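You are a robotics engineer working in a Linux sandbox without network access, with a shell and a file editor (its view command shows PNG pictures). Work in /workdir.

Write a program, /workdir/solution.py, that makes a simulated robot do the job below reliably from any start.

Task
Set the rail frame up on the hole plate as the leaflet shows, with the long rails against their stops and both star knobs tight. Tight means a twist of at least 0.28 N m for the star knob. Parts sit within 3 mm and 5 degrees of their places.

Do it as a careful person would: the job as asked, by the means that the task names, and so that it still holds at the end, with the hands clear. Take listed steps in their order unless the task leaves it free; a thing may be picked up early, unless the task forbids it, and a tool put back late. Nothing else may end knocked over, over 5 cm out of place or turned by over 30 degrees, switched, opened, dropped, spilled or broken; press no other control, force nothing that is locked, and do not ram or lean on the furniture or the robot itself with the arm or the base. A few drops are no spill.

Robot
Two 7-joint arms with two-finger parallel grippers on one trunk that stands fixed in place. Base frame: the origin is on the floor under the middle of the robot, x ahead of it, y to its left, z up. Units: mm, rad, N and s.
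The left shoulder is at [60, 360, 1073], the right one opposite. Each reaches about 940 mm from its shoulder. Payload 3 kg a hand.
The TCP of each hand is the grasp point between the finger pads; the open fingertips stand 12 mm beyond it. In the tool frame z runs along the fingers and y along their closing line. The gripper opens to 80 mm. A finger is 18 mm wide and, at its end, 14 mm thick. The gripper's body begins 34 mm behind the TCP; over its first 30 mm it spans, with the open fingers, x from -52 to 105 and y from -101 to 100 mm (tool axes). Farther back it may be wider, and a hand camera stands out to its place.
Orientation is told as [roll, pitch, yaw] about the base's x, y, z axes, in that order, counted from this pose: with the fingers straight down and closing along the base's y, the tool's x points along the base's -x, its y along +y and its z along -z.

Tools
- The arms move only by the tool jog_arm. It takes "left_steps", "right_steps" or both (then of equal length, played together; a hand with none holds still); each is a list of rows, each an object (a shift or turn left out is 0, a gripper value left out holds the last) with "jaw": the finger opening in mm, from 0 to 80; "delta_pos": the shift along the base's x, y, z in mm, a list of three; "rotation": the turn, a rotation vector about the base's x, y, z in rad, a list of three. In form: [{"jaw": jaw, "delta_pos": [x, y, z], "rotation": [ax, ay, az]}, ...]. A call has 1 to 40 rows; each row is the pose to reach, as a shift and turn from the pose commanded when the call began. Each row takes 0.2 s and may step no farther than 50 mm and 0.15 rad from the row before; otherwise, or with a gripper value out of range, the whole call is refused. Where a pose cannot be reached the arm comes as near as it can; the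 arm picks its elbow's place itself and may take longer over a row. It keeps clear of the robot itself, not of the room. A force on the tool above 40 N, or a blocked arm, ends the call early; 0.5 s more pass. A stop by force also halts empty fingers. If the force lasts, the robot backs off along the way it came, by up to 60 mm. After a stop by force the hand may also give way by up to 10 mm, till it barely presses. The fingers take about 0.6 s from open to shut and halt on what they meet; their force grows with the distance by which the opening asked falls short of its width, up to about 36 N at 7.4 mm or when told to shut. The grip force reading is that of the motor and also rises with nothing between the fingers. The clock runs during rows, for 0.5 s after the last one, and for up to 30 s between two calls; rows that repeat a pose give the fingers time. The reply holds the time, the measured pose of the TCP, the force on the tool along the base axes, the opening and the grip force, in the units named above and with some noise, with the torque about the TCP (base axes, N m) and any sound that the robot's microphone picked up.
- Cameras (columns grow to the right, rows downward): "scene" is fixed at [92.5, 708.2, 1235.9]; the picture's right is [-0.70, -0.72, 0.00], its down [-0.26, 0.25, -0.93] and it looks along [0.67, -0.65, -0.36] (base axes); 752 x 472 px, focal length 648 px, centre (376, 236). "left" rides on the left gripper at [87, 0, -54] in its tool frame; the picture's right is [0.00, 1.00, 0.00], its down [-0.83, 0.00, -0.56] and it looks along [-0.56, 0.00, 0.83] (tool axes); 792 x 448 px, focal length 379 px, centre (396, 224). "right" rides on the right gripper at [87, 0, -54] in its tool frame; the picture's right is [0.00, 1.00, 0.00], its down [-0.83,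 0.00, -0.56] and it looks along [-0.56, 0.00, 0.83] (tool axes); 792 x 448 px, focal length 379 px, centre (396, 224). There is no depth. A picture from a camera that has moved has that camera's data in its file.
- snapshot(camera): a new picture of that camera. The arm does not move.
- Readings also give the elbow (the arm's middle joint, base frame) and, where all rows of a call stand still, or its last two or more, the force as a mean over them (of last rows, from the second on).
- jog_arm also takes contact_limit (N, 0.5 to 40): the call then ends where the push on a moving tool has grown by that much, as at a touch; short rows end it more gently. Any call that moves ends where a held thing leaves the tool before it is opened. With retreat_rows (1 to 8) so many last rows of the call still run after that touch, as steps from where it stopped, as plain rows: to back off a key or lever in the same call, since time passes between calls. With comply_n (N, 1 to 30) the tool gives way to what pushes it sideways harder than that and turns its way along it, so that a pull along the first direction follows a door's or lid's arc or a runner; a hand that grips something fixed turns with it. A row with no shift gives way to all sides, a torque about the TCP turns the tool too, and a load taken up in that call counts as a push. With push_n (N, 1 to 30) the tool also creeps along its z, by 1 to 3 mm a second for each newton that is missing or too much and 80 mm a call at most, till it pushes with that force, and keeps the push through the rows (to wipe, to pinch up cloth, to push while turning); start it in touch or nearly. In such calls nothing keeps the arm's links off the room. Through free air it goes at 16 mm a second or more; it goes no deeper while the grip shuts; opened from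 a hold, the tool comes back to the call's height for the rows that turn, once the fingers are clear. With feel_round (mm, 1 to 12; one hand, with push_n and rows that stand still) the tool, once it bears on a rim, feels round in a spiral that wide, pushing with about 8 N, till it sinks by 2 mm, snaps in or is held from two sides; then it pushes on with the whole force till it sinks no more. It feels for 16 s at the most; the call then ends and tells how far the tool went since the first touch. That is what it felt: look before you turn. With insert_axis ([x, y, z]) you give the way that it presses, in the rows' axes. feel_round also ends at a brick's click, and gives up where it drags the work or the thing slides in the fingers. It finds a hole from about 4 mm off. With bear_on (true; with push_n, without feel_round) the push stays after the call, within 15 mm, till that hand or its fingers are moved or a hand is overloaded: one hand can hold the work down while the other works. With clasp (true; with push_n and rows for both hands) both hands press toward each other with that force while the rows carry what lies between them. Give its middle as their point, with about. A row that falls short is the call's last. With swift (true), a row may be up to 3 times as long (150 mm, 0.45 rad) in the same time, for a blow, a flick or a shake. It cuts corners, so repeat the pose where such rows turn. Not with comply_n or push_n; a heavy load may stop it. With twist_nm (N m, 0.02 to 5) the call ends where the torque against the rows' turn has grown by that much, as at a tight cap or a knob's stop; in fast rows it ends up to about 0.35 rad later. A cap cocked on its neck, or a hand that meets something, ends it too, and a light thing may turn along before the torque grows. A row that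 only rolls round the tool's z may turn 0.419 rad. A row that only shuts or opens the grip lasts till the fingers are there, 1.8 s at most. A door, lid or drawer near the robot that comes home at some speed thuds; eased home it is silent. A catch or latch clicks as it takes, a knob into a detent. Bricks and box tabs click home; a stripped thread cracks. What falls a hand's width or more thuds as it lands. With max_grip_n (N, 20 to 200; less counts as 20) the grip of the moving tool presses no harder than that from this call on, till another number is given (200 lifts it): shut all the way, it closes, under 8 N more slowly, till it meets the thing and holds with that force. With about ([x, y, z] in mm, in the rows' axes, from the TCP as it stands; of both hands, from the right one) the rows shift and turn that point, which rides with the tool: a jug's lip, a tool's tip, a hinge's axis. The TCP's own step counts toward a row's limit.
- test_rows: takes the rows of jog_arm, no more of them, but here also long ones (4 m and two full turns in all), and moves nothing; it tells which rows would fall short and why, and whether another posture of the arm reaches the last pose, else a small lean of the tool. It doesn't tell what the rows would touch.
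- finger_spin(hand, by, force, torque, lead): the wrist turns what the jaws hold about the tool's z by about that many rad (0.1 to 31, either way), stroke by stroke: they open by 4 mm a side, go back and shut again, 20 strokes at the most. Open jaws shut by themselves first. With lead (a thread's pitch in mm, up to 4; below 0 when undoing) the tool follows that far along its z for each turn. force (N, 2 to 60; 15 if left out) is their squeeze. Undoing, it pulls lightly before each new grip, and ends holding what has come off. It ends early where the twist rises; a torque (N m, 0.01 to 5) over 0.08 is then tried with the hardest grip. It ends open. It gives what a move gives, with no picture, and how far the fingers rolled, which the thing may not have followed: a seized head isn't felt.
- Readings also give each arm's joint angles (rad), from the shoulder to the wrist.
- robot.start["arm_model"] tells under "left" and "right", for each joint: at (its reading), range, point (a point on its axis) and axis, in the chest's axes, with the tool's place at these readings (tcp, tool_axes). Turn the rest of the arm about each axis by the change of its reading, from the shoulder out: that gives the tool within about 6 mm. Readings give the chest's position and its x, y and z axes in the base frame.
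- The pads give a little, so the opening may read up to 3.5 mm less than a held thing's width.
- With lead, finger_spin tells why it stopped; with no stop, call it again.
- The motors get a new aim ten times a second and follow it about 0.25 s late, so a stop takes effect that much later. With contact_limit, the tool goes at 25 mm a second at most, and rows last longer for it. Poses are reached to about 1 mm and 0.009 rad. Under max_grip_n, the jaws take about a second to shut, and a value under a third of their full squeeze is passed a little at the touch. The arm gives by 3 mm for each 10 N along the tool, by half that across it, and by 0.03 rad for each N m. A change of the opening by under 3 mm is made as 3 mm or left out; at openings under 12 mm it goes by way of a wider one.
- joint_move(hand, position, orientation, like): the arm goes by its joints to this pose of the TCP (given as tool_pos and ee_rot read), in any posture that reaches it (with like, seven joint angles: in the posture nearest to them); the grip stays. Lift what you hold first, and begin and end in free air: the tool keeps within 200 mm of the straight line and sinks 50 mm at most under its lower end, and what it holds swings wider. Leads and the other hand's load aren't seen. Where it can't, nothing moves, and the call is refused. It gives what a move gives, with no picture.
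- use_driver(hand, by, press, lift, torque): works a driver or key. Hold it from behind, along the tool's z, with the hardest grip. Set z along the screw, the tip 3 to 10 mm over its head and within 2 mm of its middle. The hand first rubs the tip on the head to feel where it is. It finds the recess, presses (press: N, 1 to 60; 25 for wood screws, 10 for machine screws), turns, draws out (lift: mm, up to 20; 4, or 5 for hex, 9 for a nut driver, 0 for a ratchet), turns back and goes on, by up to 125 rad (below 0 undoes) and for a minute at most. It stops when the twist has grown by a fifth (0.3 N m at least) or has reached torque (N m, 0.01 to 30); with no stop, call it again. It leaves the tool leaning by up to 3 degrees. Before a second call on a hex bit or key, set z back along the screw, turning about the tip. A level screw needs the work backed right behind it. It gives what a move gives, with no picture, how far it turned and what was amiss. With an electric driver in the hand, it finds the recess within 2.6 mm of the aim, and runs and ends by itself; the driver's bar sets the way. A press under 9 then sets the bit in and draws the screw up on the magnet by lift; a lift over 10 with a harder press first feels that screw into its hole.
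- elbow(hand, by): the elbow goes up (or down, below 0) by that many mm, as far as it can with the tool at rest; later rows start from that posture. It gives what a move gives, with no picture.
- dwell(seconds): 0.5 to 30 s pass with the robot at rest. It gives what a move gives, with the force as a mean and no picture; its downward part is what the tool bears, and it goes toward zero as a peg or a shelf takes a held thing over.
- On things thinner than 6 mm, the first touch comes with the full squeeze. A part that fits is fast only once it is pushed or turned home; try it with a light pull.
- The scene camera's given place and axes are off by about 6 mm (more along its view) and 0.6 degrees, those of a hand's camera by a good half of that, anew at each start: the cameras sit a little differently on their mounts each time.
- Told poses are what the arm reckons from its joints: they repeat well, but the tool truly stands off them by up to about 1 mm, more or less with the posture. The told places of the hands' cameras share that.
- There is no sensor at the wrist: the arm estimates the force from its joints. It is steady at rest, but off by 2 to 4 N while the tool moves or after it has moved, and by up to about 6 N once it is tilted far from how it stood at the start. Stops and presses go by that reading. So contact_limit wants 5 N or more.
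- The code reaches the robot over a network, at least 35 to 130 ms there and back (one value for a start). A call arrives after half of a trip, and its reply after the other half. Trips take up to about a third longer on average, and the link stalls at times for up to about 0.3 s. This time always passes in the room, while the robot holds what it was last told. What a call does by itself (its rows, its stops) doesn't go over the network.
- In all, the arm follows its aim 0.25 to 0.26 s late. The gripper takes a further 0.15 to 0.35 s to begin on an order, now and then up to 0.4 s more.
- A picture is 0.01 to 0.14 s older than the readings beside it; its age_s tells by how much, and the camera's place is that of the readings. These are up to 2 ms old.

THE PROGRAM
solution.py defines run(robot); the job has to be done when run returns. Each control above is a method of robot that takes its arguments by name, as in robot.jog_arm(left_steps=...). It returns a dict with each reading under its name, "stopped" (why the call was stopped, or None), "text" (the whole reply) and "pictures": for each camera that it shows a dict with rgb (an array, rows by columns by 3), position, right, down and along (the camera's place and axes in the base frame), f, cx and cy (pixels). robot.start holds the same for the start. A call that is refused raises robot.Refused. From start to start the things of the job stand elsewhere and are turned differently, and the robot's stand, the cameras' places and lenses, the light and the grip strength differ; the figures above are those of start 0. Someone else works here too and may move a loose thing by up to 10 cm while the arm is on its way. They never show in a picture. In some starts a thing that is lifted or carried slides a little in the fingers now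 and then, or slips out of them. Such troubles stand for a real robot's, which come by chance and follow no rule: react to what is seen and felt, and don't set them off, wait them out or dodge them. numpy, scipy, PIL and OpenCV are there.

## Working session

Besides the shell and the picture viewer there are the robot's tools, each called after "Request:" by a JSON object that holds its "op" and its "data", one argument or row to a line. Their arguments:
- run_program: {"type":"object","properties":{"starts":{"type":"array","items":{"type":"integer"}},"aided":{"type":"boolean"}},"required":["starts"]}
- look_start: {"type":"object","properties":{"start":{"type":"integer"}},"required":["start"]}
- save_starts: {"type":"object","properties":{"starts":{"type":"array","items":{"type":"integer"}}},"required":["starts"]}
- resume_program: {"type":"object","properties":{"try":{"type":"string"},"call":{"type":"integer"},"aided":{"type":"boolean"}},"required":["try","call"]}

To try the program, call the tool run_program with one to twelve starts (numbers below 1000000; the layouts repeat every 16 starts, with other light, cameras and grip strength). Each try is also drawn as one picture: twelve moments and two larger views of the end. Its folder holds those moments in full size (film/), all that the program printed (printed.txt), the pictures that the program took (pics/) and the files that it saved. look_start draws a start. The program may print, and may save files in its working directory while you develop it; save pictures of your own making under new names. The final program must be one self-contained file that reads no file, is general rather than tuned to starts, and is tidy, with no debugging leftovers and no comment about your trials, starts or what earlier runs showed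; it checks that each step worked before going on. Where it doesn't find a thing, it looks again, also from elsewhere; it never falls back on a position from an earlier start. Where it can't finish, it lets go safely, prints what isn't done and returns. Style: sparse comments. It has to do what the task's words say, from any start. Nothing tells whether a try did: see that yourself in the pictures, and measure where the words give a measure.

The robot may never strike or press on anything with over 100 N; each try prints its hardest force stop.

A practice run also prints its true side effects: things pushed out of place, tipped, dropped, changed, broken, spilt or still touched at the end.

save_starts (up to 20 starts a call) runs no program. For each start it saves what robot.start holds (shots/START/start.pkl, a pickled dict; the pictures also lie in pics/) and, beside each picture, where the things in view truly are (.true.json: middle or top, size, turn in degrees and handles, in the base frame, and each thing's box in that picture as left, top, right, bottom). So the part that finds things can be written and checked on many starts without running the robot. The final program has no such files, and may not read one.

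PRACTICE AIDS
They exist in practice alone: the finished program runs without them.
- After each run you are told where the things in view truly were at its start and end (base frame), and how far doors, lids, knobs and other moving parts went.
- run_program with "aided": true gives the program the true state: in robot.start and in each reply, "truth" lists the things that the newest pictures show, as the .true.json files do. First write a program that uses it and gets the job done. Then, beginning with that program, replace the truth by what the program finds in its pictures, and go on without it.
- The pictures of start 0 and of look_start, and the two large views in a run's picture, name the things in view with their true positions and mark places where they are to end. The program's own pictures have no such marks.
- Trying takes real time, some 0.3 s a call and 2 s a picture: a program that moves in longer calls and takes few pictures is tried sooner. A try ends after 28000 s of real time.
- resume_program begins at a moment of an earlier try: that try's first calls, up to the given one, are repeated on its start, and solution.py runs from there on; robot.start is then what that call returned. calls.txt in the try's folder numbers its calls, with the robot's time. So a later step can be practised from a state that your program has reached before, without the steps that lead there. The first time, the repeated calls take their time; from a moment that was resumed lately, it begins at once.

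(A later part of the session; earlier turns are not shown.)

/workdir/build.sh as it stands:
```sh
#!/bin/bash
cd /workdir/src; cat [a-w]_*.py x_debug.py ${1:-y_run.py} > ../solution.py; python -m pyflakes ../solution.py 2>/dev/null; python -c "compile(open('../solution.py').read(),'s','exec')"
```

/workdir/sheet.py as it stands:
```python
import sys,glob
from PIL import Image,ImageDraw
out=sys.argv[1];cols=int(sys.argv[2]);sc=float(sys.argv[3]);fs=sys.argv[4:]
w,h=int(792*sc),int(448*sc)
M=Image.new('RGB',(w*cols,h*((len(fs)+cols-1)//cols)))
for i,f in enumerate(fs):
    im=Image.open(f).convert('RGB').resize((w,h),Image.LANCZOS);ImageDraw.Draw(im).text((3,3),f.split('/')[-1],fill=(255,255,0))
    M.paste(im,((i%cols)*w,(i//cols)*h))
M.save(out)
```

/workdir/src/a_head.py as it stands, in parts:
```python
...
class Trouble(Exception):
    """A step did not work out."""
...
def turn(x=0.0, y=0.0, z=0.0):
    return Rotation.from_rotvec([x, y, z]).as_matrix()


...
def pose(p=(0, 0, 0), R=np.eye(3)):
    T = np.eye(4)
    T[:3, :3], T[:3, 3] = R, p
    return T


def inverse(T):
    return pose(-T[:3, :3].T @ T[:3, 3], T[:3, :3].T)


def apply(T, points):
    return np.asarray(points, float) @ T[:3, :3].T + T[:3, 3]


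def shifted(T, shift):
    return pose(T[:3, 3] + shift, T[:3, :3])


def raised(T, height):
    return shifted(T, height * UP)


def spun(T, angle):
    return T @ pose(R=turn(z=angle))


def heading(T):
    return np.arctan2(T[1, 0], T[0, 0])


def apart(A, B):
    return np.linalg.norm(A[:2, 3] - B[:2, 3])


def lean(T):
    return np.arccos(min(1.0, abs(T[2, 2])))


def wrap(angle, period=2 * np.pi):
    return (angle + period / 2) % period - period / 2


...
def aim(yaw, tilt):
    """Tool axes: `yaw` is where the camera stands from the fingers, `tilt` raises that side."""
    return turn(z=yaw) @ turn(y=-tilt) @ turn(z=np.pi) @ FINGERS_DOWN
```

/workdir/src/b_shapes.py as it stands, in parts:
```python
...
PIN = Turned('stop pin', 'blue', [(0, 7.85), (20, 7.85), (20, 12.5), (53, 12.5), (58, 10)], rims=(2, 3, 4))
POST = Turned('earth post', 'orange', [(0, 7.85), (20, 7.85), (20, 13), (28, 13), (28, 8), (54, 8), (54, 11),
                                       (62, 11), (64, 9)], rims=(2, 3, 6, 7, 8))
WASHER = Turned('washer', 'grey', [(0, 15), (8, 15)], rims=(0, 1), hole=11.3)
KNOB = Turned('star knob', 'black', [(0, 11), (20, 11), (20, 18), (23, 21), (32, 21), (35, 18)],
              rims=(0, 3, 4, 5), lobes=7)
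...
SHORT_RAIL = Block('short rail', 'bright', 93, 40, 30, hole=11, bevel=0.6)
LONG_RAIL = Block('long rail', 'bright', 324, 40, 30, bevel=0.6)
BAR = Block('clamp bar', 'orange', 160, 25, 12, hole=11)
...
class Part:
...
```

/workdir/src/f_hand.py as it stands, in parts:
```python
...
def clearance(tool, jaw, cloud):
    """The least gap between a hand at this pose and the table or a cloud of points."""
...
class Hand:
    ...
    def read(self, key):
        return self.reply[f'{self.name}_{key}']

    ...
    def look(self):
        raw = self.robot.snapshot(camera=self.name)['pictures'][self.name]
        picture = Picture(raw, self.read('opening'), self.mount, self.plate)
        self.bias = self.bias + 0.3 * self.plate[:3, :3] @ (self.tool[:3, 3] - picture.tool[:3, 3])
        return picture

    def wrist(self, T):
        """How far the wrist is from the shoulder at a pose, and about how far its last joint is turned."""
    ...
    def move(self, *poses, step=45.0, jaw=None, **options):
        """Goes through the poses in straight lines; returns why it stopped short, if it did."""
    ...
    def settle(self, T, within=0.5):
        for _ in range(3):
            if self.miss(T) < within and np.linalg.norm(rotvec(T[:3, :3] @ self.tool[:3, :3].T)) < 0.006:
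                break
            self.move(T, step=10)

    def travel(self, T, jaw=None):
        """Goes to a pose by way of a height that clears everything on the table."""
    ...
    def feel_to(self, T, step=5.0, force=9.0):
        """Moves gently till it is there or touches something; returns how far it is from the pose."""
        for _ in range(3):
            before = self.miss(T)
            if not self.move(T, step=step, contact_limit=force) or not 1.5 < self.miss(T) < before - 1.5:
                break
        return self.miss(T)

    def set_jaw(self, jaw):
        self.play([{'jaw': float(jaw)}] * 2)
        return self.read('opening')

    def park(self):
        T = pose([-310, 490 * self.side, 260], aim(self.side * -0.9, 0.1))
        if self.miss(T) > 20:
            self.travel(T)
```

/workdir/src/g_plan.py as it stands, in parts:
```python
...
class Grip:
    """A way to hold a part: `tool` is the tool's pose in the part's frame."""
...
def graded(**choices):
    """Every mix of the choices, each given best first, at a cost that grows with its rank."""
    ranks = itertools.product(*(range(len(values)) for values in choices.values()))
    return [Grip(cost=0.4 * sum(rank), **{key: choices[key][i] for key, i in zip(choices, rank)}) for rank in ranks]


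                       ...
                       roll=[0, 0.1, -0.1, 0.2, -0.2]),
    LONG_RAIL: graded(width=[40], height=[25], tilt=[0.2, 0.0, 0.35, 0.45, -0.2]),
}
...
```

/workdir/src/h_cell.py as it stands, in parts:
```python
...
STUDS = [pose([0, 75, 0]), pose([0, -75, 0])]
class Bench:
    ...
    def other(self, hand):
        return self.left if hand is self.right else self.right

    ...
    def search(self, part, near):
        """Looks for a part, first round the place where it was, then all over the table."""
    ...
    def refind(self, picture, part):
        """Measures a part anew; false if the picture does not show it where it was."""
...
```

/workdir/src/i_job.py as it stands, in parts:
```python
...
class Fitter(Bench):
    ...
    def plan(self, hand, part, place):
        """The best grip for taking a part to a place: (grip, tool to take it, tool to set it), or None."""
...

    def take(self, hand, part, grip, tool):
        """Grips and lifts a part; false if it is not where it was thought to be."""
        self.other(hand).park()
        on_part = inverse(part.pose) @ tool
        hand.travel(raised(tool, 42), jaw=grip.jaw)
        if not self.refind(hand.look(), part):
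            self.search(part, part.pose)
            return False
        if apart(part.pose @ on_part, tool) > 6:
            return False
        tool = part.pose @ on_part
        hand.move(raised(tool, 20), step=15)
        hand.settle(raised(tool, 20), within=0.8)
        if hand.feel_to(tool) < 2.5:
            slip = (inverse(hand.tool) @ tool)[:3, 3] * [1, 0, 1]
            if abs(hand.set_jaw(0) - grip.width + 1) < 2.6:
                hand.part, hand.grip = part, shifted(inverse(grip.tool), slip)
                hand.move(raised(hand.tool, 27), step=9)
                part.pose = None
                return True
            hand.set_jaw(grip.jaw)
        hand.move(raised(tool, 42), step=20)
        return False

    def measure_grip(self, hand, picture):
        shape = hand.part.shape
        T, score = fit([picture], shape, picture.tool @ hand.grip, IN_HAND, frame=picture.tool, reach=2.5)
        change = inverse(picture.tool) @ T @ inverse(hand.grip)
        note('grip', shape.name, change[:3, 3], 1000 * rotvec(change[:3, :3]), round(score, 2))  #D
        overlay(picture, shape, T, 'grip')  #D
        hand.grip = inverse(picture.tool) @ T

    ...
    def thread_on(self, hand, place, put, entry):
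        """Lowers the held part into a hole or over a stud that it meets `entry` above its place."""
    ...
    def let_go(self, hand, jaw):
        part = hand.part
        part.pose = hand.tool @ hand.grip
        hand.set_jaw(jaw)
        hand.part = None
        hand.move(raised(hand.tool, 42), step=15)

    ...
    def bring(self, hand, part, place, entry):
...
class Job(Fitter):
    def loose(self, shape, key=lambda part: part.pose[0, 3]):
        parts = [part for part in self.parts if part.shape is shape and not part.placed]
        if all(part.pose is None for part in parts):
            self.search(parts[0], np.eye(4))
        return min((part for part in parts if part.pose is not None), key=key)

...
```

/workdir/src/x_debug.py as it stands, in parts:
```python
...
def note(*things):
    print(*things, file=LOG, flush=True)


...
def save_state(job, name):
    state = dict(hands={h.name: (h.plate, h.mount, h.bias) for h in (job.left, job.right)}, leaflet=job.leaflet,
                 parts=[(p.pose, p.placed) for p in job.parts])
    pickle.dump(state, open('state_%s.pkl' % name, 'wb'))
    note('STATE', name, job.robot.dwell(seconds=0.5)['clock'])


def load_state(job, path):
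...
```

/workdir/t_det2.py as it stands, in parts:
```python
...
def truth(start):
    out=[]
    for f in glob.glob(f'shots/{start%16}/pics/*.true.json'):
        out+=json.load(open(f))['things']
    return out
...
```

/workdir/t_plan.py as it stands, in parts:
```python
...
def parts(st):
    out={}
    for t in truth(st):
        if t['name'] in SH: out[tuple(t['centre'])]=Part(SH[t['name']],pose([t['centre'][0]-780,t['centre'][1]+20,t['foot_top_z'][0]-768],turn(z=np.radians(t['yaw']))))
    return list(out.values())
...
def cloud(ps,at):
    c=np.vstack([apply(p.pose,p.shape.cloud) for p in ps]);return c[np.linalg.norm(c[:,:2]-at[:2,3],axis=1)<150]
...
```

```bash
cd /workdir && cat src/d_plate.py dev.py t_plan.py; ls runs runs/009_start3 | head -80; grep -v '^  ' runs/009_start3/log.txt | tail -42
```

```text
# ---------------------------------------------------------------- the plate

PITCH = 50.0
HOLES = np.array([[x, y, 0] for x in range(-100, 101, 50) for y in range(-175, 176, 50)
                  if (x, abs(y)) != (0, 75)], float)


def dark_spots(picture):
    grey = picture.rgb.mean(2)
    ground = cv2.medianBlur(grey.astype(np.uint8), 61).astype(np.float32)
    spots = []
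    mask = (grey + 3 < 0.68 * (ground + 3)).astype(np.uint8)
    for contour in cv2.findContours(mask, cv2.RETR_EXTERNAL, cv2.CHAIN_APPROX_NONE)[0]:
        area = cv2.contourArea(contour)
        if 20 < area < 2000 and len(contour) > 5:
            middle, (a, b), _ = cv2.fitEllipse(contour)
            if min(a, b) > 0.45 * max(a, b) and area > 0.88 * np.pi * a * b / 4:
                spots.append(middle)
    return np.array(spots).reshape(-1, 2)


def find_plate(picture):
    """The plate's pose from its hole grid alone; the pitch gives the height."""
    spots = dark_spots(picture)
    if len(spots) < 25:
        return None
    q = picture.on_level(spots, picture.eye[2] - 1)[:, :2] - picture.eye[:2]
    steps = q[:, None] - q
    length = np.linalg.norm(steps, axis=2) + 9 * np.eye(len(q))
    steps = steps[np.abs(length / np.median(length.min(1)) - 1.02) < 0.1]
    yaw = np.angle(np.exp(4j * np.arctan2(steps[:, 1], steps[:, 0])).sum()) / 4
    depth = PITCH / np.linalg.norm(steps, axis=1).mean()
    R = turn(z=yaw)
    q = depth * q @ R[:2, :2]
    middles = (q[:, None] - HOLES[:, :2]).reshape(-1, 2)
    votes = (np.linalg.norm(middles[:, None] - middles, axis=2) < 9).sum(1)
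    off = np.linalg.norm(middles - middles[votes.argmax()], axis=1)
    if votes.max() < 28 or votes[off > 25].max() > votes.max() - 3:
        return None
    return pose(picture.eye + R @ np.r_[middles[off < 9].mean(0), -depth], R)


def measure_holes(picture, plate, search):
    """The holes that show as dark discs: their places on the plate and in the picture."""
    angles = np.linspace(0, 2 * np.pi, 40, endpoint=False)
    ring = np.stack([np.cos(angles), np.sin(angles), 0 * angles], 1)
    design = np.c_[ring[:, :2], np.ones(len(ring))]
    grey = picture.rgb.mean(2)
    found = []
    for hole in HOLES:
        middle, radius = apply(plate, hole), 8.0
        if not picture.shows(middle + 10 * ring).all():
            continue
        for span in (search, 1.5, 1.5):
            radii = radius + np.linspace(-span, span, 61)
            profile = sample(grey, picture.project(middle + ring[:, None] * radii[:, None]))
            rise = np.gradient(cv2.GaussianBlur(profile, (21, 1), 9 / span), axis=1)
            reach, weight = radii[rise.argmax(1)], np.ones(len(ring))
            for _ in range(6):
                x = np.linalg.lstsq(design * weight[:, None], reach * weight, rcond=None)[0]
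                miss = design @ x - reach
                weight = 1 / np.sqrt(1 + (miss / 0.2) ** 2)
            middle, radius = middle + [x[0], x[1], 0], x[2]
        if np.mean(np.abs(miss) < 0.35) > 0.7 and 7.3 < radius < 8.7:
            found.append(np.r_[hole, picture.project(middle)])
    found = np.array(found).reshape(-1, 5)
    return found[:, :3], found[:, 3:]


def snap_to_spots(picture, plate):
    """The plate, shifted by less than half a pitch so that its holes meet the dark spots."""
    spots = picture.on_level(dark_spots(picture), plate[2, 3])
    shifts = (spots[:, None] - apply(plate, HOLES)).reshape(-1, 3)
    shifts = shifts[np.linalg.norm(shifts, axis=1) < 0.4 * PITCH]
    return shifted(plate, np.median(shifts, axis=0)) if len(shifts) > 4 else plate


def calibrate(pictures, plate):
    """The camera's error on its mount, the plate's pose and the median miss in pixels."""
    def plate_at(x):
        return pose(x[6:9], turn(z=x[9]))

    def misses(x):
        rows = []
        for picture, (holes, uv) in zip(pictures, views):
            picture.correct(x[:6])
            rows.append((picture.project(apply(plate_at(x), holes)) - uv).ravel())
        return np.concatenate(rows + [x[:6] / [30, 30, 30, 0.05, 0.05, 0.05]])

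    x = np.r_[np.zeros(6), plate[:3, 3], heading(plate)]
    views = [measure_holes(p, snap_to_spots(p, plate), 4.5) for p in pictures]
    for _ in range(2):
        x = least_squares(misses, x, loss='soft_l1', f_scale=0.4, x_scale='jac').x
        miss = np.median(np.abs(misses(x)))
        views = [measure_holes(p, plate_at(x), 2.0) for p in pictures]
    if sum(len(holes) > 7 for holes, _ in views) < 4:
        miss = np.inf
    return x[:6], plate_at(x), miss


def plate_offset(picture):
    """How far from where it is reckoned the plate appears in one picture."""
    holes, uv = measure_holes(picture, np.eye(4), 2.0)
    if len(holes) < 3:
        return np.zeros(3)
    return np.median(picture.on_level(uv, 0.0) - holes, axis=0)


import glob,json,sys,time,re
import numpy as np, cv2
from PIL import Image
import geo
for _f in sorted(glob.glob('/workdir/src/[a-w]_*.py')): exec(compile(open(_f).read(),_f,'exec'))
np.set_printoptions(precision=2,suppress=True,linewidth=160)
def cals(run):
    out={}
    for l in open(run+'/printed.txt'):
        m=re.match(r'CAL (\w+) (\[.*?\]) (\[.*?\]) (\S+) (\S+)',l)
        if m: out[m[1]]=(np.array(eval(m[2])),pose(eval(m[3]),turn(z=float(m[4]))))
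    return out
def draw(pic,items,scale=2,gam=0.7):
    im=(255*(pic.raw['rgb']/255)**gam).astype(np.uint8)
    im=cv2.resize(im,None,fx=scale,fy=scale,interpolation=cv2.INTER_CUBIC)
    for shape,T,*rest in items:
        p,n,s,_=seen_edges(pic,shape,T)
        for u in (pic.project(p)+0.5)*scale-0.5:
            cv2.circle(im,(int(round(u[0]*16)),int(round(u[1]*16))),12,(255,0,255),-1,cv2.LINE_AA,4)
        if rest:
            u=pic.project(apply(T,[0,0,shape.height]))*scale
            cv2.putText(im,rest[0],(int(u[0])-20,int(u[1])),0,0.5,(255,255,0),1,cv2.LINE_AA)
    return im
def grid(ims,cols,out):
    h=max(i.shape[0] for i in ims);w=max(i.shape[1] for i in ims)
    M=np.zeros((h*((len(ims)+cols-1)//cols),w*cols,3),np.uint8)
    for k,i in enumerate(ims): M[k//cols*h:k//cols*h+i.shape[0],k%cols*w:k%cols*w+i.shape[1]]=i
    Image.fromarray(M).save(out)
from dev import *
from t_det2 import truth,NAME
class Rb: start={}
H={n:Hand(Rb,n) for n in ('left','right')}
for h in H.values(): h.plate=pose([780,-20,768])
SH={'stop pin':PIN,'earth post':POST,'star knob':KNOB,'long frame rail':LONG_RAIL,'short frame rail':SHORT_RAIL,'clamp bar':BAR,'thrust washer':WASHER}
def parts(st):
    out={}
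    for t in truth(st):
        if t['name'] in SH: out[tuple(t['centre'])]=Part(SH[t['name']],pose([t['centre'][0]-780,t['centre'][1]+20,t['foot_top_z'][0]-768],turn(z=np.radians(t['yaw']))))
    return list(out.values())
fixed=[Part(PLATE,pose([0,0,-28])),Part(STUD,pose([0,75,0])),Part(STUD,pose([0,-75,0]))]
pins=[Part(PIN,pose([x,y,-20])) for x,y in ((100,125),(100,-125),(-100,125),(-100,-125),(50,175),(-50,175))]+[Part(POST,pose([0,-175,-20]))]
def cloud(ps,at):
    c=np.vstack([apply(p.pose,p.shape.cloud) for p in ps]);return c[np.linalg.norm(c[:,:2]-at[:2,3],axis=1)<150]
if __name__=='__main__':
  for st in range(16):
    ps=parts(st);out=[]
    for p in ps:
        if p.shape in (SHORT_RAIL,BAR,WASHER):
            cl=cloud(fixed+pins+ps,p.pose);best=(np.inf,None)
            tgt=pose([0,75,{SHORT_RAIL:0,BAR:30,WASHER:42}[p.shape]]);cl2=cloud(fixed+pins+[Part(p.shape,tgt)]+([Part(SHORT_RAIL,pose([0,75,0]))] if p.shape is not SHORT_RAIL else []),tgt)
            for g in sorted(GRIPS[p.shape],key=lambda g:g.cost):
                if g.cost>best[0]: break
                c,T=best_tool(H['right'],p.pose,p.shape,g.taking,g.jaw,cl)
                if c+g.cost<best[0]:
                    c2,T2=best_tool(H['right'],raised(tgt,2),p.shape,g.tool,g.jaw,cl2)
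                    if c+c2+g.cost<best[0]: best=(c+c2+g.cost,g,T,c,c2)
            if best[1] is None: out.append('%s NONE %s %.0f'%(p.shape.name,p.pose[:2,3],np.degrees(heading(p.pose))))
            elif best[0]>3: out.append('%s %.1f(%.1f %.1f) gap %.1f %s'%(p.shape.name[:5],best[0],best[3],best[4],clearance(best[2],best[1].jaw,cl),best[1].tool[:3,3]))
    print(st,out)
runs:
002_start1
003_start3
004_start3
006_start3
007_start3
008_start100
008_start101
008_start102
008_start104
008_start107
008_start109
008_start111
008_start114
009_start3

runs/009_start3:
calls.txt
film
film.png
log.txt
o001_refind_stop.jpg
o001_refind_stop.pkl
o002_grip_stop.jpg
o002_grip_stop.pkl
o003_sits_stop.jpg
o003_sits_stop.pkl
o004_refind_stop.jpg
o004_refind_stop.pkl
o005_grip_stop.jpg
o005_grip_stop.pkl
o006_sits_stop.jpg
o006_sits_stop.pkl
o007_refind_stop.jpg
o007_refind_stop.pkl
o008_grip_stop.jpg
o008_grip_stop.pkl
o009_sits_stop.jpg
o009_sits_stop.pkl
o010_refind_stop.jpg
o010_refind_stop.pkl
o011_grip_stop.jpg
o011_grip_stop.pkl
o012_sits_stop.jpg
o012_sits_stop.pkl
o013_refind_stop.jpg
o013_refind_stop.pkl
o014_grip_stop.jpg
o014_grip_stop.pkl
o015_sits_stop.jpg
o015_sits_stop.pkl
o016_refind_stop.jpg
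o016_refind_stop.pkl
o017_grip_stop.jpg
o017_grip_stop.pkl
o018_sits_stop.jpg
o018_sits_stop.pkl
o019_refind_stop.jpg
o019_refind_stop.pkl
o020_grip_stop.jpg
o020_grip_stop.pkl
o021_sits_stop.jpg
o021_sits_stop.pkl
o022_refind_earth.jpg
o022_refind_earth.pkl
o023_grip_earth.jpg
o023_grip_earth.pkl
o024_sits_earth.jpg
o024_sits_earth.pkl
o025_refind_earth.jpg
o025_refind_earth.pkl
o026_grip_earth.jpg
o026_grip_earth.pkl
o027_sits_earth.jpg
o027_sits_earth.pkl
o028_refind_short.jpg
o028_refind_short.pkl
o029_grip_short.jpg
o029_grip_short.pkl
o030_grip_short.jpg
refind stop pin [-14.79 303.64 -22.02] [-0.55  0.32 -0.02] 0.73 True
grip stop pin [-0.09  0.01  0.14] [0.37 0.74 0.17] 0.8
plate offset [0.03 0.3  0.  ]
sits stop pin [ 0.29 -0.18 -0.  ] 0 0.79
refind stop pin [ -1.16 255.42 -22.18] [-0.77  0.07 -0.14] 0.8 True
grip stop pin [0.02 0.04 0.15] [ 0.77 -2.23  0.34] 0.69
plate offset [ 0.07 -0.42  0.  ]
sits stop pin [-0.21 -0.05  0.2 ] 0 0.71
refind stop pin [ 33.6  316.78 -22.17] [-0.21 -0.33 -0.08] 0.76 True
grip stop pin [0.15 0.04 0.12] [1.94 3.57 0.87] 0.69
plate offset [0.21 0.08 0.  ]
sits stop pin [ 0.12 -0.15 -0.29] 0 0.7
refind stop pin [ 47.06 269.03 -22.24] [-0.59 -0.1  -0.16] 0.8 True
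grip stop pin [-0.04  0.01 -0.07] [ 0.37 -1.09  0.17] 0.81
plate offset [-0.62  0.26  0.  ]
sits stop pin [-0.24 -0.21  0.11] 0 0.8
refind stop pin [-100.28  -25.28  -19.9 ] [-0.28 -0.28  0.1 ] 0.74 True
grip stop pin [ 0.21 -0.09 -0.2 ] [-0.72  0.47 -0.32] 0.73
plate offset [ 0.16 -0.54  0.  ]
sits stop pin [ 0.15 -0.05 -0.15] 0 0.7
refind earth post [ 95.32 282.46 -22.19] [-0.36 -0.53 -0.15] 0.73 True
grip earth post [-0.09  0.01 -0.51] [15.05  9.93  6.62] 0.76
plate offset [-0.55  0.3   0.  ]
sits earth post [-0.07 -0.01 -0.04] 0 0.76
refind earth post [-99.99 -25.07 -19.87] [ 0.01 -0.07  0.13] 0.8 True
grip earth post [-0.6  -0.12 -0.51] [1.71 0.39 0.78] 0.83
plate offset [-0.17  0.45  0.  ]
sits earth post [-0.18  0.46  0.19] 0 0.73
STATE post 341.7
refind short rail [ -93.44 -277.02  -27.83] [0.22 0.55 0.2 ] 0.8 True
grip short rail [-0.17  0.05  1.78] [ -2.84 -12.86   8.15] 0.35
plate offset [-0.01 -0.23  0.  ]
grip short rail [-0.43 -0.25  1.18] [  0.49 -12.07  -0.34] 0.52
plate offset [-0.04 -0.42  0.  ]
grip short rail [-0.01 -0.1  -0.07] [ 1.19 -6.83 -2.74] 0.68
plate offset [ 0.13 -0.14  0.  ]
sits short rail [-0.56  0.46 -0.01] 7 0.83
refind short rail [  47.08 -294.22  -27.85] [-0.09  0.42  0.29] 0.8 True
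grip short rail [ 0.04 -0.14 -0.35] [-1.6  -4.62  3.45] 0.74
plate offset [-0.02  0.19  0.  ]
sits short rail [ 0.3   0.82 -0.02] 1 0.82
STATE short 416.1
```

View /workdir/start0/pics/000_scene.png

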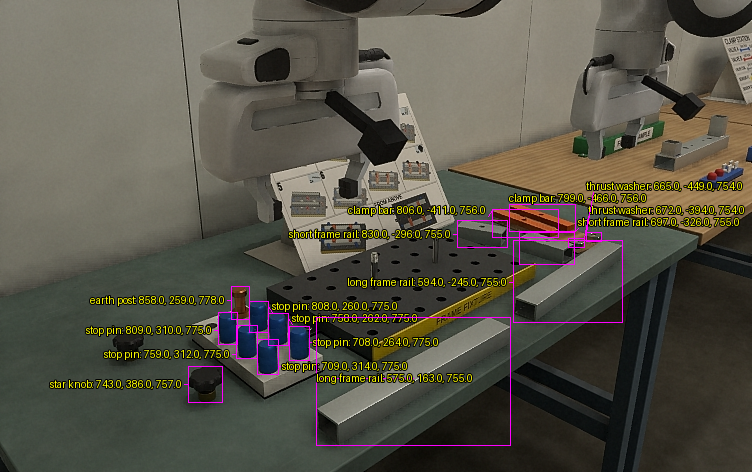

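```bash
cd /workdir && ls runs/009_start3/film; sed -n '/refind short rail \[ -93/,$p' runs/009_start3/log.txt | cut -c1-220 | head -64; python sheet.py /tmp/a.png 2 0.7 runs/009_start3/o029*.jpg runs/009_start3/o030*.jpg runs/009_start3/o031*.jpg runs/009_start3/o034*.jpg
```

```text
00_0s.png
01_22s.png
02_48s.png
03_70s.png
04_94s.png
05_119s.png
06_142s.png
07_176s.png
08_226s.png
09_284s.png
10_337s.png
11_416s.png
refind short rail [ -93.44 -277.02  -27.83] [0.22 0.55 0.2 ] 0.8 True
     o028_refind_short
  346.8 r jog 3  [-104.31 -273.05   20.78] F [0.1, 0.1, 3.0] jaw 51.3 0.1  
  348.6 r jog 6 {'contact_limit': 9.0} [-105.41 -273.65    0.58] F [1.7, 0.0, 1.2] jaw 51.3 0.1  
  350.4 r jog 2  [-105.31 -273.65    0.58] F [1.7, 0.0, 1.3] jaw 39.8 25.9  
  352.0 r jog 5  [-105.51 -273.85   27.38] F [1.5, -0.9, 0.8] jaw 39.8 26.0  
  355.8 r jog 16  [-11.85  75.53 103.48] F [2.2, -0.1, 0.7] jaw 39.8 25.8  
grip short rail [-0.17  0.05  1.78] [ -2.84 -12.86   8.15] 0.35
     o029_grip_short
plate offset [-0.01 -0.23  0.  ]
  356.9 r jog 2  [-12.8   74.63  96.28] F [1.6, -0.2, 1.2] jaw 39.8 25.7  
  358.0 r jog 2  [-12.9   75.03  97.88] F [1.0, 0.2, 0.5] jaw 39.8 26.4  
  359.0 r jog 2  [-12.9   75.33  96.38] F [1.1, -0.5, 0.7] jaw 39.8 26.0  
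  360.0 r jog 2  [-12.6   74.23  96.88] F [0.7, -0.3, -0.3] jaw 39.8 26.2  
  361.6 r jog 6 {'contact_limit': 9.0} [-12.7   75.23  95.68] F [2.0, -0.8, 1.7] jaw 39.8 26.0 stopped in row 5 (right hand): the force on the tool changed by as much as was asked; the commanded pose now lies on the row'
     TEXT right joints allow a turn about the tool's z of: [4.887, -1.571] | stopped in row 5 (right hand): the force on the tool changed by as much as was asked; the commanded pose now lies on the row's line, as far alo
  362.8 r jog 3  [-13.6   74.13 104.38] F [0.8, -0.3, 0.3] jaw 39.8 25.8  
grip short rail [-0.43 -0.25  1.18] [  0.49 -12.07  -0.34] 0.52
     o030_grip_short
plate offset [-0.04 -0.42  0.  ]
  364.0 r jog 2  [-12.82  74.93  99.13] F [0.6, -0.9, 0.9] jaw 39.8 25.9  
  364.9 r jog 2  [-13.12  73.63  98.23] F [0.9, -0.5, 0.9] jaw 39.8 26.0  
  365.9 r jog 2  [-13.32  74.73  98.63] F [0.4, -0.3, 0.1] jaw 39.8 26.0  
  366.9 r jog 2  [-13.02  73.43  98.03] F [0.8, 0.0, 0.8] jaw 39.8 25.9  
  368.7 r jog 6 {'contact_limit': 9.0} [-13.12  74.93  95.43] F [3.0, -0.1, 0.5] jaw 39.8 26.1 stopped in row 6 (right hand): the force on the tool changed by as much as was asked; the commanded pose now lies on the row'
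     TEXT right joints allow a turn about the tool's z of: [4.887, -1.571] | stopped in row 6 (right hand): the force on the tool changed by as much as was asked; the commanded pose now lies on the row's line, as far alo
  370.3 r jog 5 {'contact_limit': 9.0} [-11.42  73.83  89.03] F [5.7, -0.7, 2.7] jaw 39.8 25.6  
  372.0 r jog 18 {'contact_limit': 9.0} [-11.82  74.73  80.43] F [2.4, 0.9, 0.8] jaw 39.8 26.2 stopped in row 6 (right hand): the force on the tool changed by as much as was asked; the commanded pose now lies on the row'
     TEXT right joints allow a turn about the tool's z of: [4.887, -1.571] | stopped in row 6 (right hand): the force on the tool changed by as much as was asked; the commanded pose now lies on the row's line, as far alo
  373.3 r jog 16 {'contact_limit': 9.0} [-11.72  74.43  79.63] F [3.9, 0.5, 0.4] jaw 39.8 26.3 stopped in row 4 (right hand): the force on the tool changed by as much as was asked; the commanded pose now lies on the row'
     TEXT right joints allow a turn about the tool's z of: [4.887, -1.571] | stopped in row 4 (right hand): the force on the tool changed by as much as was asked; the commanded pose now lies on the row's line, as far alo
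  374.9 r jog 5  [-13.92  75.13 106.43] F [2.2, -1.4, -0.2] jaw 39.8 25.8  
grip short rail [-0.01 -0.1  -0.07] [ 1.19 -6.83 -2.74] 0.68
     o031_grip_short
plate offset [ 0.13 -0.14  0.  ]
  376.3 r jog 3  [-12.56  73.96  98.72] F [3.6, -1.6, 0.8] jaw 39.8 26.2  
  377.3 r jog 2  [-12.76  74.76  98.42] F [3.3, -1.2, 1.2] jaw 39.8 26.6  
  379.2 r jog 7 {'contact_limit': 9.0} [-12.16  74.15  88.12] F [2.8, 0.7, 2.8] jaw 39.8 26.0  
  383.4 r jog 18 {'contact_limit': 9.0} [-12.96  74.66  32.42] F [6.7, 1.7, 4.8] jaw 39.8 25.9  
  384.8 r jog 2  [-13.36  74.96  31.32] F [4.4, 0.9, 3.7] jaw 50.7 0.1  
  386.4 r jog 5  [-13.36  75.06  73.12] F [4.0, -1.0, 1.4] jaw 50.7 0.1  
sits short rail [-0.56  0.46 -0.01] 7 0.83
     o032_sits_short
  387.7 r jog 3  [-13.56  74.9  135.07] F [1.8, -0.4, 2.1] jaw 50.7 0.0  
  391.3 r jog 15  [  35.75 -292.77   41.77] F [0.7, -0.8, 3.5] jaw 50.7 0.2  
refind short rail [  47.08 -294.22  -27.85] [-0.09  0.42  0.29] 0.8 True
     o033_refind_short
  392.6 r jog 3  [  35.16 -292.58   20.1 ] F [1.9, -1.0, 3.1] jaw 50.7 0.1  
  393.6 r jog 2  [  35.26 -292.28   20.4 ] F [2.4, -0.9, 3.0] jaw 50.7 0.1  
  395.4 r jog 6 {'contact_limit': 9.0} [  34.76 -291.88    0.1 ] F [2.7, -0.9, 2.3] jaw 50.7 0.0  
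  397.1 r jog 2  [  34.76 -291.78    0.3 ] F [2.6, -0.9, 2.1] jaw 39.8 26.1  
  398.7 r jog 5  [  34.86 -292.38   27.1 ] F [1.8, -2.0, -0.6] jaw 39.8 26.1  
  401.6 r jog 12  [-11.95 -74.62 102.9 ] F [2.2, 0.6, 1.5] jaw 39.8 25.6  
grip short rail [ 0.04 -0.14 -0.35] [-1.6  -4.62  3.45] 0.74
     o034_grip_short
plate offset [-0.02  0.19  0.  ]
  403.0 r jog 3  [-12.06 -75.2   95.09] F [1.6, 1.0, 1.8] jaw 39.8 26.1  
  404.0 r jog 2  [-12.86 -75.1   94.19] F [1.8, 0.7, 1.6] jaw 39.8 25.9  
  405.0 r jog 2  [-12.16 -74.9   95.09] F [1.3, 1.0, 1.2] jaw 39.8 26.4  
  405.9 r jog 2  [-12.06 -74.8   93.59] F [1.1, 1.0, 1.3] jaw 39.8 26.0  
  407.7 r jog 6 {'contact_limit': 9.0} [-12.96 -75.2   85.19] F [2.1, 0.1, 2.2] jaw 39.8 26.3  
  411.9 r jog 18 {'contact_limit': 9.0} [-12.36 -74.5   28.19] F [2.4, -1.5, 3.5] jaw 39.8 25.4  
  413.3 r jog 2  [-12.36 -74.5   27.39] F [2.5, -1.5, 4.0] jaw 50.7 0.0  
  414.8 r jog 5  [-12.56 -74.4   70.09] F [1.4, 0.2, 0.9] jaw 50.7 0.1  
```

View /tmp/a.png

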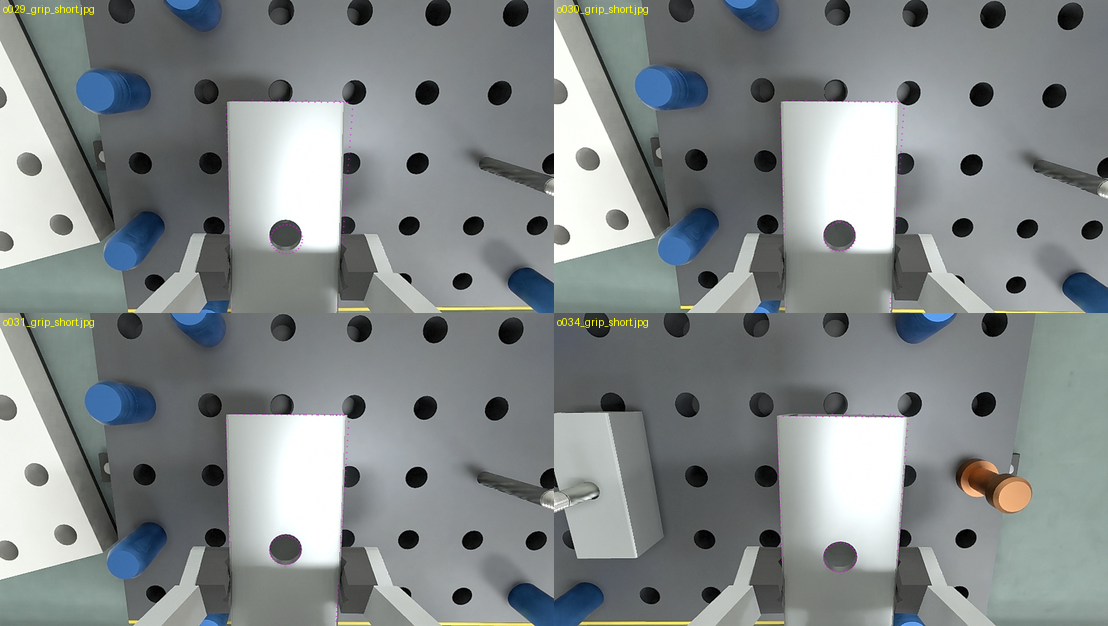

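```bash
cd /workdir && cat t_det2.py | head -30; cat > t_list.py <<'E'
from t_plan import *
for st in range(16):
    ps=parts(st)
    f=lambda s:' '.join('(%4.0f %4.0f %3.0f)'%(*p.pose[:2,3],np.degrees(wrap(heading(p.pose)-(np.pi/2 if s is LONG_RAIL else 0),np.pi))) for p in sorted((p for p in ps if p.shape is s),key=lambda p:p.pose[1,3]))
    print('%2d'%st,'L',f(LONG_RAIL),'S',f(SHORT_RAIL),'K',f(KNOB),'B',f(BAR),'W',f(WASHER))
print({t['name'] for t in truth(3)})
for st in (0,1,2,5,32): print([ (t['name'],t['centre']) for t in truth(st) if 'plate' in t['name'] or 'leaf' in t['name']][:2])
E
python t_list.py
```

```text
from dev import *
import pickle
NAME={'stop pin':'stop pin','earth post':'earth post','star knob':'star knob','long rail':'long frame rail','short rail':'short frame rail','clamp bar':'clamp bar','washer':'thrust washer','pin rack':'x'}
def truth(start):
    out=[]
    for f in glob.glob(f'shots/{start%16}/pics/*.true.json'):
        out+=json.load(open(f))['things']
    return out
if __name__=='__main__':
  rows=[];ims=[]
  for st in (100,101,102,104,107,109,111,114):
    run=f'runs/008_start{st}';c=cals(run);tr=truth(st)
    for h,kinds in (('left',[(PIN,-20),(POST,-20),(KNOB,-26),(LONG_RAIL,-26),(RACK,-26),(SHORT_RAIL,-26),(WASHER,-26)]),('right',[(SHORT_RAIL,-26),(BAR,-16),(WASHER,-16),(LONG_RAIL,-26),(KNOB,-26),(POST,-20)])):
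        for f in sorted(glob.glob(run+f'/pics/*{h}.png'))[-2:]:
            pic=Picture(geo.load(f),80,*c[h])
            for shape,dz in kinds:
                seen=[]
                for T,s in sightings(pic,shape,dz):
                    if any(apart(T,U)<10 for U in seen): continue
                    seen.append(T)
                    d=min([np.hypot(*(np.array(t['centre'][:2])-[780,-20]-T[:2,3])) for t in tr if t['name']==NAME[shape.name]]+[999])
                    rows.append((shape.name,st,f[-13:-4],d,s,in_view(pic,shape,T),*T[:2,3]))
                    if shape is RACK and len(seen)==1 and '041' in f: ims.append(draw(pic,[(shape,T,'%.2f'%s)],1)[:,200:650])
  grid(ims,4,'tmp/s.png')
  for k in dict.fromkeys(r[0] for r in rows):
    A=np.array([r[3:] for r in rows if r[0]==k]);t=A[:,0]<5
    if t.any(): print(k,t.sum(),'d',np.percentile(A[t,0],[50,100]),'score',np.sort(A[t,1])[:4],np.median(A[t,1]).round(2))
    F=[r for r in rows if r[0]==k and r[3]>=5];F.sort(key=lambda r:-r[4])
    for r in F[:(14 if k=='star knob' else 4)]: print('     F',k,r[1],r[2],np.array(r[3:]))
 0 L (-186 -225   4) (-205  183  -1) S ( -83 -306   2) (  50 -276  20) K ( -37  406  84) B (  19 -446  -7) (  26 -391  -7) W (-115 -429  83) (-108 -374  83)
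 1 L (-196 -187  -3) (-158  173   1) S (-104 -279  -2) (  73 -230 -13) K (-169  392 -54) B (  33 -407   3) (  30 -352   3) W (-102 -414 -87) (-105 -359 -87)
 2 L (-170 -177   1) (-188  199  -4) S (  40 -311   1) ( -80 -244   8) K ( -37  410 -88) B (  85 -428   2) (  83 -373   2) W ( -50 -433 -88) ( -52 -378 -88)
 3 L (-188 -200  -1) (-194  215  -3) S (  47 -295  -9) ( -94 -278 -19) K ( -75  414  80) B (  70 -437   4) (  66 -382   4) W ( -65 -446 -86) ( -68 -391 -86)
 4 L (-169 -163   0) (-189  216   7) S (  63 -239  23) ( -80 -228   0) K ( -99  363  68) B (  30 -450 -26) (  54 -401 -26) W ( -91 -390  64) ( -67 -341  64)
 5 L (-196 -119   5) (-147  223  -5) S (  58 -282  -2) ( -92 -243   9) K (-102  432  57) B (   6 -437 -13) (  19 -384 -13) W (-125 -406  77) (-112 -353  77)
 6 L (-203 -195  -2) (-176  175   2) S (  63 -277   3) ( -99 -262  23) K (-169  395  70) B (  31 -457 -23) (  52 -407 -23) W ( -94 -404  67) ( -72 -353  67)
 7 L (-201 -155  -1) (-196  235  -2) S ( -63 -265  -6) (  56 -247  25) K ( -76  423  88) B (  94 -405  -4) (  98 -351  -4) W ( -40 -396  86) ( -36 -341  86)
 8 L (-197 -180  -2) (-196  218  -3) S (  59 -272 -11) ( -82 -256   3) K ( -74  414  65) B ( 120 -416  24) (  98 -366  24) W (  -3 -470 -66) ( -25 -420 -66)
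 9 L (-186 -166   7) (-200  187  -5) S ( -58 -269   0) (  75 -256 -20) K ( -72  426  66) B (  71 -435   4) (  66 -380   4) W ( -64 -445 -86) ( -68 -391 -86)
10 L (-186 -189  -6) (-203  223   1) S (  41 -258   5) ( -80 -256  -6) K ( -51  456 -60) B (  31 -428 -11) (  42 -374 -11) W (-101 -402  79) ( -91 -348  79)
11 L (-188 -172   8) (-176  249   4) S ( -74 -269   3) ( 126 -247   4) K ( -78  444 -80) B (  57 -446 -10) (  67 -392 -10) W ( -76 -422  80) ( -66 -368  80)
12 L (-203 -178  -1) (-153  202   2) S (-105 -263  -5) (  12 -255  16) K ( -93  414 -76) B (  33 -427   1) (  32 -372   1) W (-102 -428 -89) (-103 -373 -89)
13 L (-181 -182  -1) (-185  187   5) S (  70 -262  15) ( -79 -243  -3) K (-133  443 -72) B (  32 -455 -26) (  56 -405 -26) W ( -90 -396  64) ( -66 -346  64)
14 L (-189 -222  -7) (-198  210   4) S ( -84 -276   1) (  80 -242 -26) K ( -73  450  83) B (  46 -437 -19) (  63 -384 -19) W ( -82 -393  71) ( -65 -341  71)
15 L (-184 -197   7) (-209  156  -1) S ( -73 -268   6) (  48 -265  20) K ( -36  441  78) B (  73 -425  20) (  54 -373  20) W ( -54 -471 -70) ( -73 -419 -70)
{'short frame rail', 'clamp bar', 'star knob', 'thrust washer', 'earth post', 'stop pin', 'long frame rail'}
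[]
[]
[]
[]
[]
```

```bash
cd /workdir && python - <<'E'
import re
s=open('src/g_plan.py').read()
s=s.replace("LONG_RAIL: graded(width=[40], height=[25], tilt=[0.2, 0.0, 0.35, 0.45, -0.2]),","LONG_RAIL: graded(width=[40], height=[28, 31], tilt=[0.2, 0.46, 0.56], along=[0, 10, -10, 20, -20]),")
open('src/g_plan.py','w').write(s)
s=open('src/i_job.py').read()
old=s[s.index("    def take(self"):s.index("    def measure_grip")]
new='''    def grasp(self, hand, part, grip, tool):
        """Closes the fingers on a part; false if it is not where it was thought to be."""
        self.other(hand).park()
        on_part = inverse(part.pose) @ tool
        hand.travel(raised(tool, 42), jaw=grip.jaw)
        if not self.refind(hand.look(), part):
            self.search(part, part.pose)
            return False
        if apart(part.pose @ on_part, tool) > 6:
            return False
        tool = part.pose @ on_part
        hand.move(raised(tool, 20), step=15)
        hand.settle(raised(tool, 20), within=0.8)
        if hand.feel_to(tool) < 2.5:
            slip = (inverse(hand.tool) @ tool)[:3, 3] * [1, 0, 1]
            if abs(hand.set_jaw(0) - grip.width + 1) < 2.6:
                hand.part, hand.grip = part, shifted(inverse(grip.tool), slip)
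                part.pose = None
                return True
            hand.set_jaw(grip.jaw)
        hand.move(raised(tool, 42), step=20)
        return False

    def take(self, hand, part, grip, tool):
        taken = self.grasp(hand, part, grip, tool)
        if taken:
            hand.move(raised(hand.tool, 27), step=9)
        return taken

'''
s=s.replace(old,new)
s+='''
    def lay_far_rail(self):
        part = self.loose(LONG_RAIL, key=lambda part: part.pose[1, 3])
        self.bring(self.right, part, rail_at(75.9, 8, 0.067), 38)
        return part

    def slide_far_rail(self, part):
        hand, grip = self.right, Grip(40, 28, 0.46, along=-151)
        if np.sin(heading(part.pose)) < 0:
            part.pose = spun(part.pose, np.pi)
        if not self.grasp(hand, part, grip, part.pose @ grip.tool):
            raise Trouble('no grasp')
        back = inverse(hand.grip)
        for x, y, skew in ((71, 70, 0.02), (66.5, 105, -0.002), (67, 155, 0)):
            note('left over', hand.feel_to(raised(rail_at(x, y, skew), 0.8) @ back))
        hand.move(raised(rail_at(67.3, 168, 0), 0.5) @ back, step=1.0, contact_limit=8)
        note('end at', apply(hand.tool @ hand.grip, [162, 0, 0]))
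        self.let_go(hand, grip.jaw)
        part.placed = True

    def set_near_rail(self):
        hand, part, place = self.left, self.loose(LONG_RAIL), rail_at(-68.1, 145)
        grip, take, put = self.plan(hand, part, place)
        if not self.take(hand, part, grip, take) or not self.thread_on(hand, place, put, 38):
            raise Trouble('near')
        self.measure_grip(hand, hand.look())
        start = shifted(hand.tool, [0.3, 0, 0.6])
        hand.move(start, shifted(start, [0, 11, 0]), step=4)
        hand.move(shifted(start, [0, 26, 0]), step=1.0, contact_limit=8)
        note('end at', (hand.tool @ hand.grip)[:3, 3])
        self.let_go(hand, grip.jaw)
        part.placed = True

    def spread_rails(self):
        hand = self.right
        self.left.park()
        tool = pose([0, -25, 26], aim(-np.pi / 2, 0))
        hand.travel(raised(tool, 25), jaw=50)
        hand.feel_to(tool)
        note('spread', hand.set_jaw(70))
        hand.set_jaw(50)
        hand.move(raised(tool, 42), step=15)


def rail_at(x, y, skew=0.0):
    """A long rail's pose on the plate with its left end at (x, y), that end swung away by `skew`."""
    return pose([x, y, 0], turn(z=np.pi / 2 - skew)) @ pose([-LONG_RAIL.length / 2, 0, 0])
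'''
open('src/i_job.py','w').write(s)
E
cat > src/y_r2.py <<'E'


def run(robot):
    job = Job(robot)
    load_state(job,'/workdir/runs/009_start3/state_short.pkl')
    try:
        p=job.lay_far_rail(); save_state(job,'laid')
        job.slide_far_rail(p); save_state(job,'far')
        job.set_near_rail(); save_state(job,'near')
        job.spread_rails(); save_state(job,'long')
    except Trouble as e:
        print('TROUBLE',e)
E
./build.sh y_r2.py; cat > t_long.py <<'E'
from t_plan import *
for st in range(16):
    b=Job(Rb)
    for h in (b.left,b.right): h.plate=pose([780,-20,768])
    ps=[p for p in parts(st) if p.shape not in (PIN,POST,SHORT_RAIL)]
    b.parts=ps+pins+[Part(SHORT_RAIL,T) for T in STUDS]
    L=sorted((p for p in ps if p.shape is LONG_RAIL),key=lambda p:p.pose[1,3])
    out=[]
    for h,p,place in ((b.right,L[0],rail_at(75.9,8,0.067)),(b.left,L[1],rail_at(-68.1,145))):
        pl=b.plan(h,p,place)
        out.append(None if pl is None else (pl[0].tool[:3,3].tolist(),round(lean(pl[0].tool),2),np.round(h.wrist(pl[1]),1).tolist(),np.round(h.wrist(pl[2]),1).tolist(),round(float(clearance(pl[2],pl[0].jaw,b.cloud(place,but=p))),1)))
    print(st,out)
E
python t_long.py; tail -3 runs/009_start3/calls.txt
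```

```text
0 [([0.0, 0.0, 28.0], np.float64(0.2), [475.9, 1.3], [712.1, -1.8], 4.8), ([0.0, 0.0, 28.0], np.float64(0.2), [488.3, 1.1], [701.0, 1.0], 12.6)]
1 [([0.0, 0.0, 28.0], np.float64(0.2), [482.5, 1.1], [712.1, -1.8], 4.8), None]
2 [([0.0, 0.0, 28.0], np.float64(0.2), [507.4, 1.2], [712.1, -1.8], 4.8), ([0.0, 0.0, 28.0], np.float64(0.2), [495.5, 1.2], [701.0, 1.0], 12.6)]
3 [([0.0, 0.0, 28.0], np.float64(0.2), [484.5, 1.2], [712.1, -1.8], 4.8), ([0.0, 0.0, 28.0], np.float64(0.2), [484.8, 1.2], [701.0, 1.0], 12.6)]
4 [([0.0, 0.0, 28.0], np.float64(0.2), [491.2, -1.8], [712.1, -1.8], 4.8), ([0.0, 0.0, 28.0], np.float64(0.2), [495.2, 1.1], [701.0, 1.0], 12.6)]
5 [([0.0, 0.0, 31.0], np.float64(0.46), [526.4, 1.1], [703.3, -1.7], 3.2), ([10.0, 0.0, 28.0], np.float64(0.2), [521.8, 1.3], [695.4, 1.0], 12.4)]
6 [([0.0, 0.0, 28.0], np.float64(0.2), [472.8, 1.2], [712.1, -1.8], 4.8), ([0.0, 0.0, 28.0], np.float64(0.2), [519.4, 1.1], [701.0, 1.0], 12.6)]
7 [([0.0, 0.0, 28.0], np.float64(0.2), [462.5, -1.8], [712.1, -1.8], 4.8), ([0.0, 0.0, 28.0], np.float64(0.2), [476.8, 1.2], [701.0, 1.0], 12.6)]
8 [([0.0, 0.0, 28.0], np.float64(0.2), [483.4, 1.1], [712.1, -1.8], 4.8), ([0.0, 0.0, 28.0], np.float64(0.2), [481.9, 1.2], [701.0, 1.0], 12.6)]
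9 [([0.0, 0.0, 28.0], np.float64(0.2), [478.7, -1.7], [712.1, -1.8], 4.8), ([0.0, 0.0, 28.0], np.float64(0.2), [488.7, 1.2], [701.0, 1.0], 12.6)]
10 [([0.0, 0.0, 28.0], np.float64(0.2), [492.9, 1.1], [712.1, -1.8], 4.8), ([0.0, 0.0, 28.0], np.float64(0.2), [476.2, 1.2], [701.0, 1.0], 12.6)]
11 [([0.0, 0.0, 28.0], np.float64(0.2), [476.0, -1.6], [712.1, -1.8], 4.8), ([0.0, 0.0, 28.0], np.float64(0.2), [494.8, 1.2], [701.0, 1.0], 12.6)]
12 [([0.0, 0.0, 28.0], np.float64(0.2), [478.0, 1.2], [712.1, -1.8], 4.8), ([20.0, 0.0, 28.0], np.float64(0.2), [522.7, 1.2], [690.0, 1.0], 12.2)]
13 [([0.0, 0.0, 28.0], np.float64(0.2), [496.8, 1.2], [712.1, -1.8], 4.8), ([0.0, 0.0, 28.0], np.float64(0.2), [508.3, 1.1], [701.0, 1.0], 12.6)]
14 [([0.0, 0.0, 28.0], np.float64(0.2), [480.8, 1.1], [712.1, -1.8], 4.8), ([0.0, 0.0, 28.0], np.float64(0.2), [487.3, 1.1], [701.0, 1.0], 12.6)]
15 [([0.0, 0.0, 28.0], np.float64(0.2), [484.1, 1.3], [712.1, -1.8], 4.8), ([0.0, 0.0, 28.0], np.float64(0.2), [468.1, -1.9], [701.0, 1.0], 12.6)]
263 414.8 s jog_arm
264 414.9 s snapshot
265 416.1 s dwell
```

Request:
{"op": "resume_program", "data": {
  "try": "009_start3",
  "call": 265,
  "aided": true
}}

```text
start 3: the program ran to its end; ended at 491 s after 38 calls; force stops 0; side effects: none; picture: runs/010_start3/film.png
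truly, at the start (base frame, mm): stop pin middle [717.0, 270.0, 775.0], turned -74.0 degrees; stop pin middle [731.0, 222.0, 775.0], turned -74.0 degrees; stop pin middle [765.0, 283.0, 775.0], turned -74.0 degrees; stop pin middle [779.0, 235.0, 775.0], turned -74.0 degrees; stop pin middle [813.0, 297.0, 775.0], turned -74.0 degrees; stop pin middle [827.0, 249.0, 775.0], turned -74.0 degrees; earth post middle [875.0, 263.0, 778.0], turned -74.0 degrees; long frame rail middle [586.0, 195.0, 755.0], turned -93.0 degrees; short frame rail middle [686.0, -298.0, 755.0], turned -19.0 degrees; clamp bar middle [846.0, -402.0, 756.0], turned 4.0 degrees; thrust washer middle [712.0, -411.0, 754.0], turned -86.0 degrees; long frame rail middle [592.0, -220.0, 755.0], turned -91.0 degrees; short frame rail middle [827.0, -315.0, 755.0], turned -9.0 degrees; clamp bar middle [850.0, -457.0, 756.0], turned 4.0 degrees; thrust washer middle [715.0, -466.0, 754.0], turned -86.0 degrees; star knob middle [705.0, 394.0, 757.0], turned -100.0 degrees
truly, at the end (base frame, mm): stop pin middle [880.0, 104.0, 777.0], turned -140.0 degrees; stop pin middle [680.0, -146.0, 777.0], turned -95.0 degrees; stop pin middle [680.0, 104.0, 777.0], turned -66.0 degrees; stop pin middle [830.0, 155.0, 777.0], turned -82.0 degrees; stop pin middle [730.0, 155.0, 777.0], turned -131.0 degrees; stop pin middle [880.0, -145.0, 777.0], turned -120.0 degrees; earth post middle [780.0, -195.0, 780.0], turned -124.0 degrees; long frame rail middle [604.0, 135.0, 755.0], turned -93.0 degrees; short frame rail middle [779.0, 55.0, 783.0], turned 0.0 degrees; clamp bar middle [846.0, -402.0, 756.0], turned 4.0 degrees; thrust washer middle [712.0, -411.0, 754.0], turned -86.0 degrees; long frame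 rail middle [848.0, -19.0, 783.0], turned 90.0 degrees; short frame rail middle [780.0, -95.0, 783.0], turned 0.0 degrees; clamp bar middle [850.0, -457.0, 756.0], turned 4.0 degrees; thrust washer middle [715.0, -466.0, 754.0], turned -86.0 degrees; star knob middle [705.0, 394.0, 757.0], turned -100.0 degrees
TROUBLE near
```

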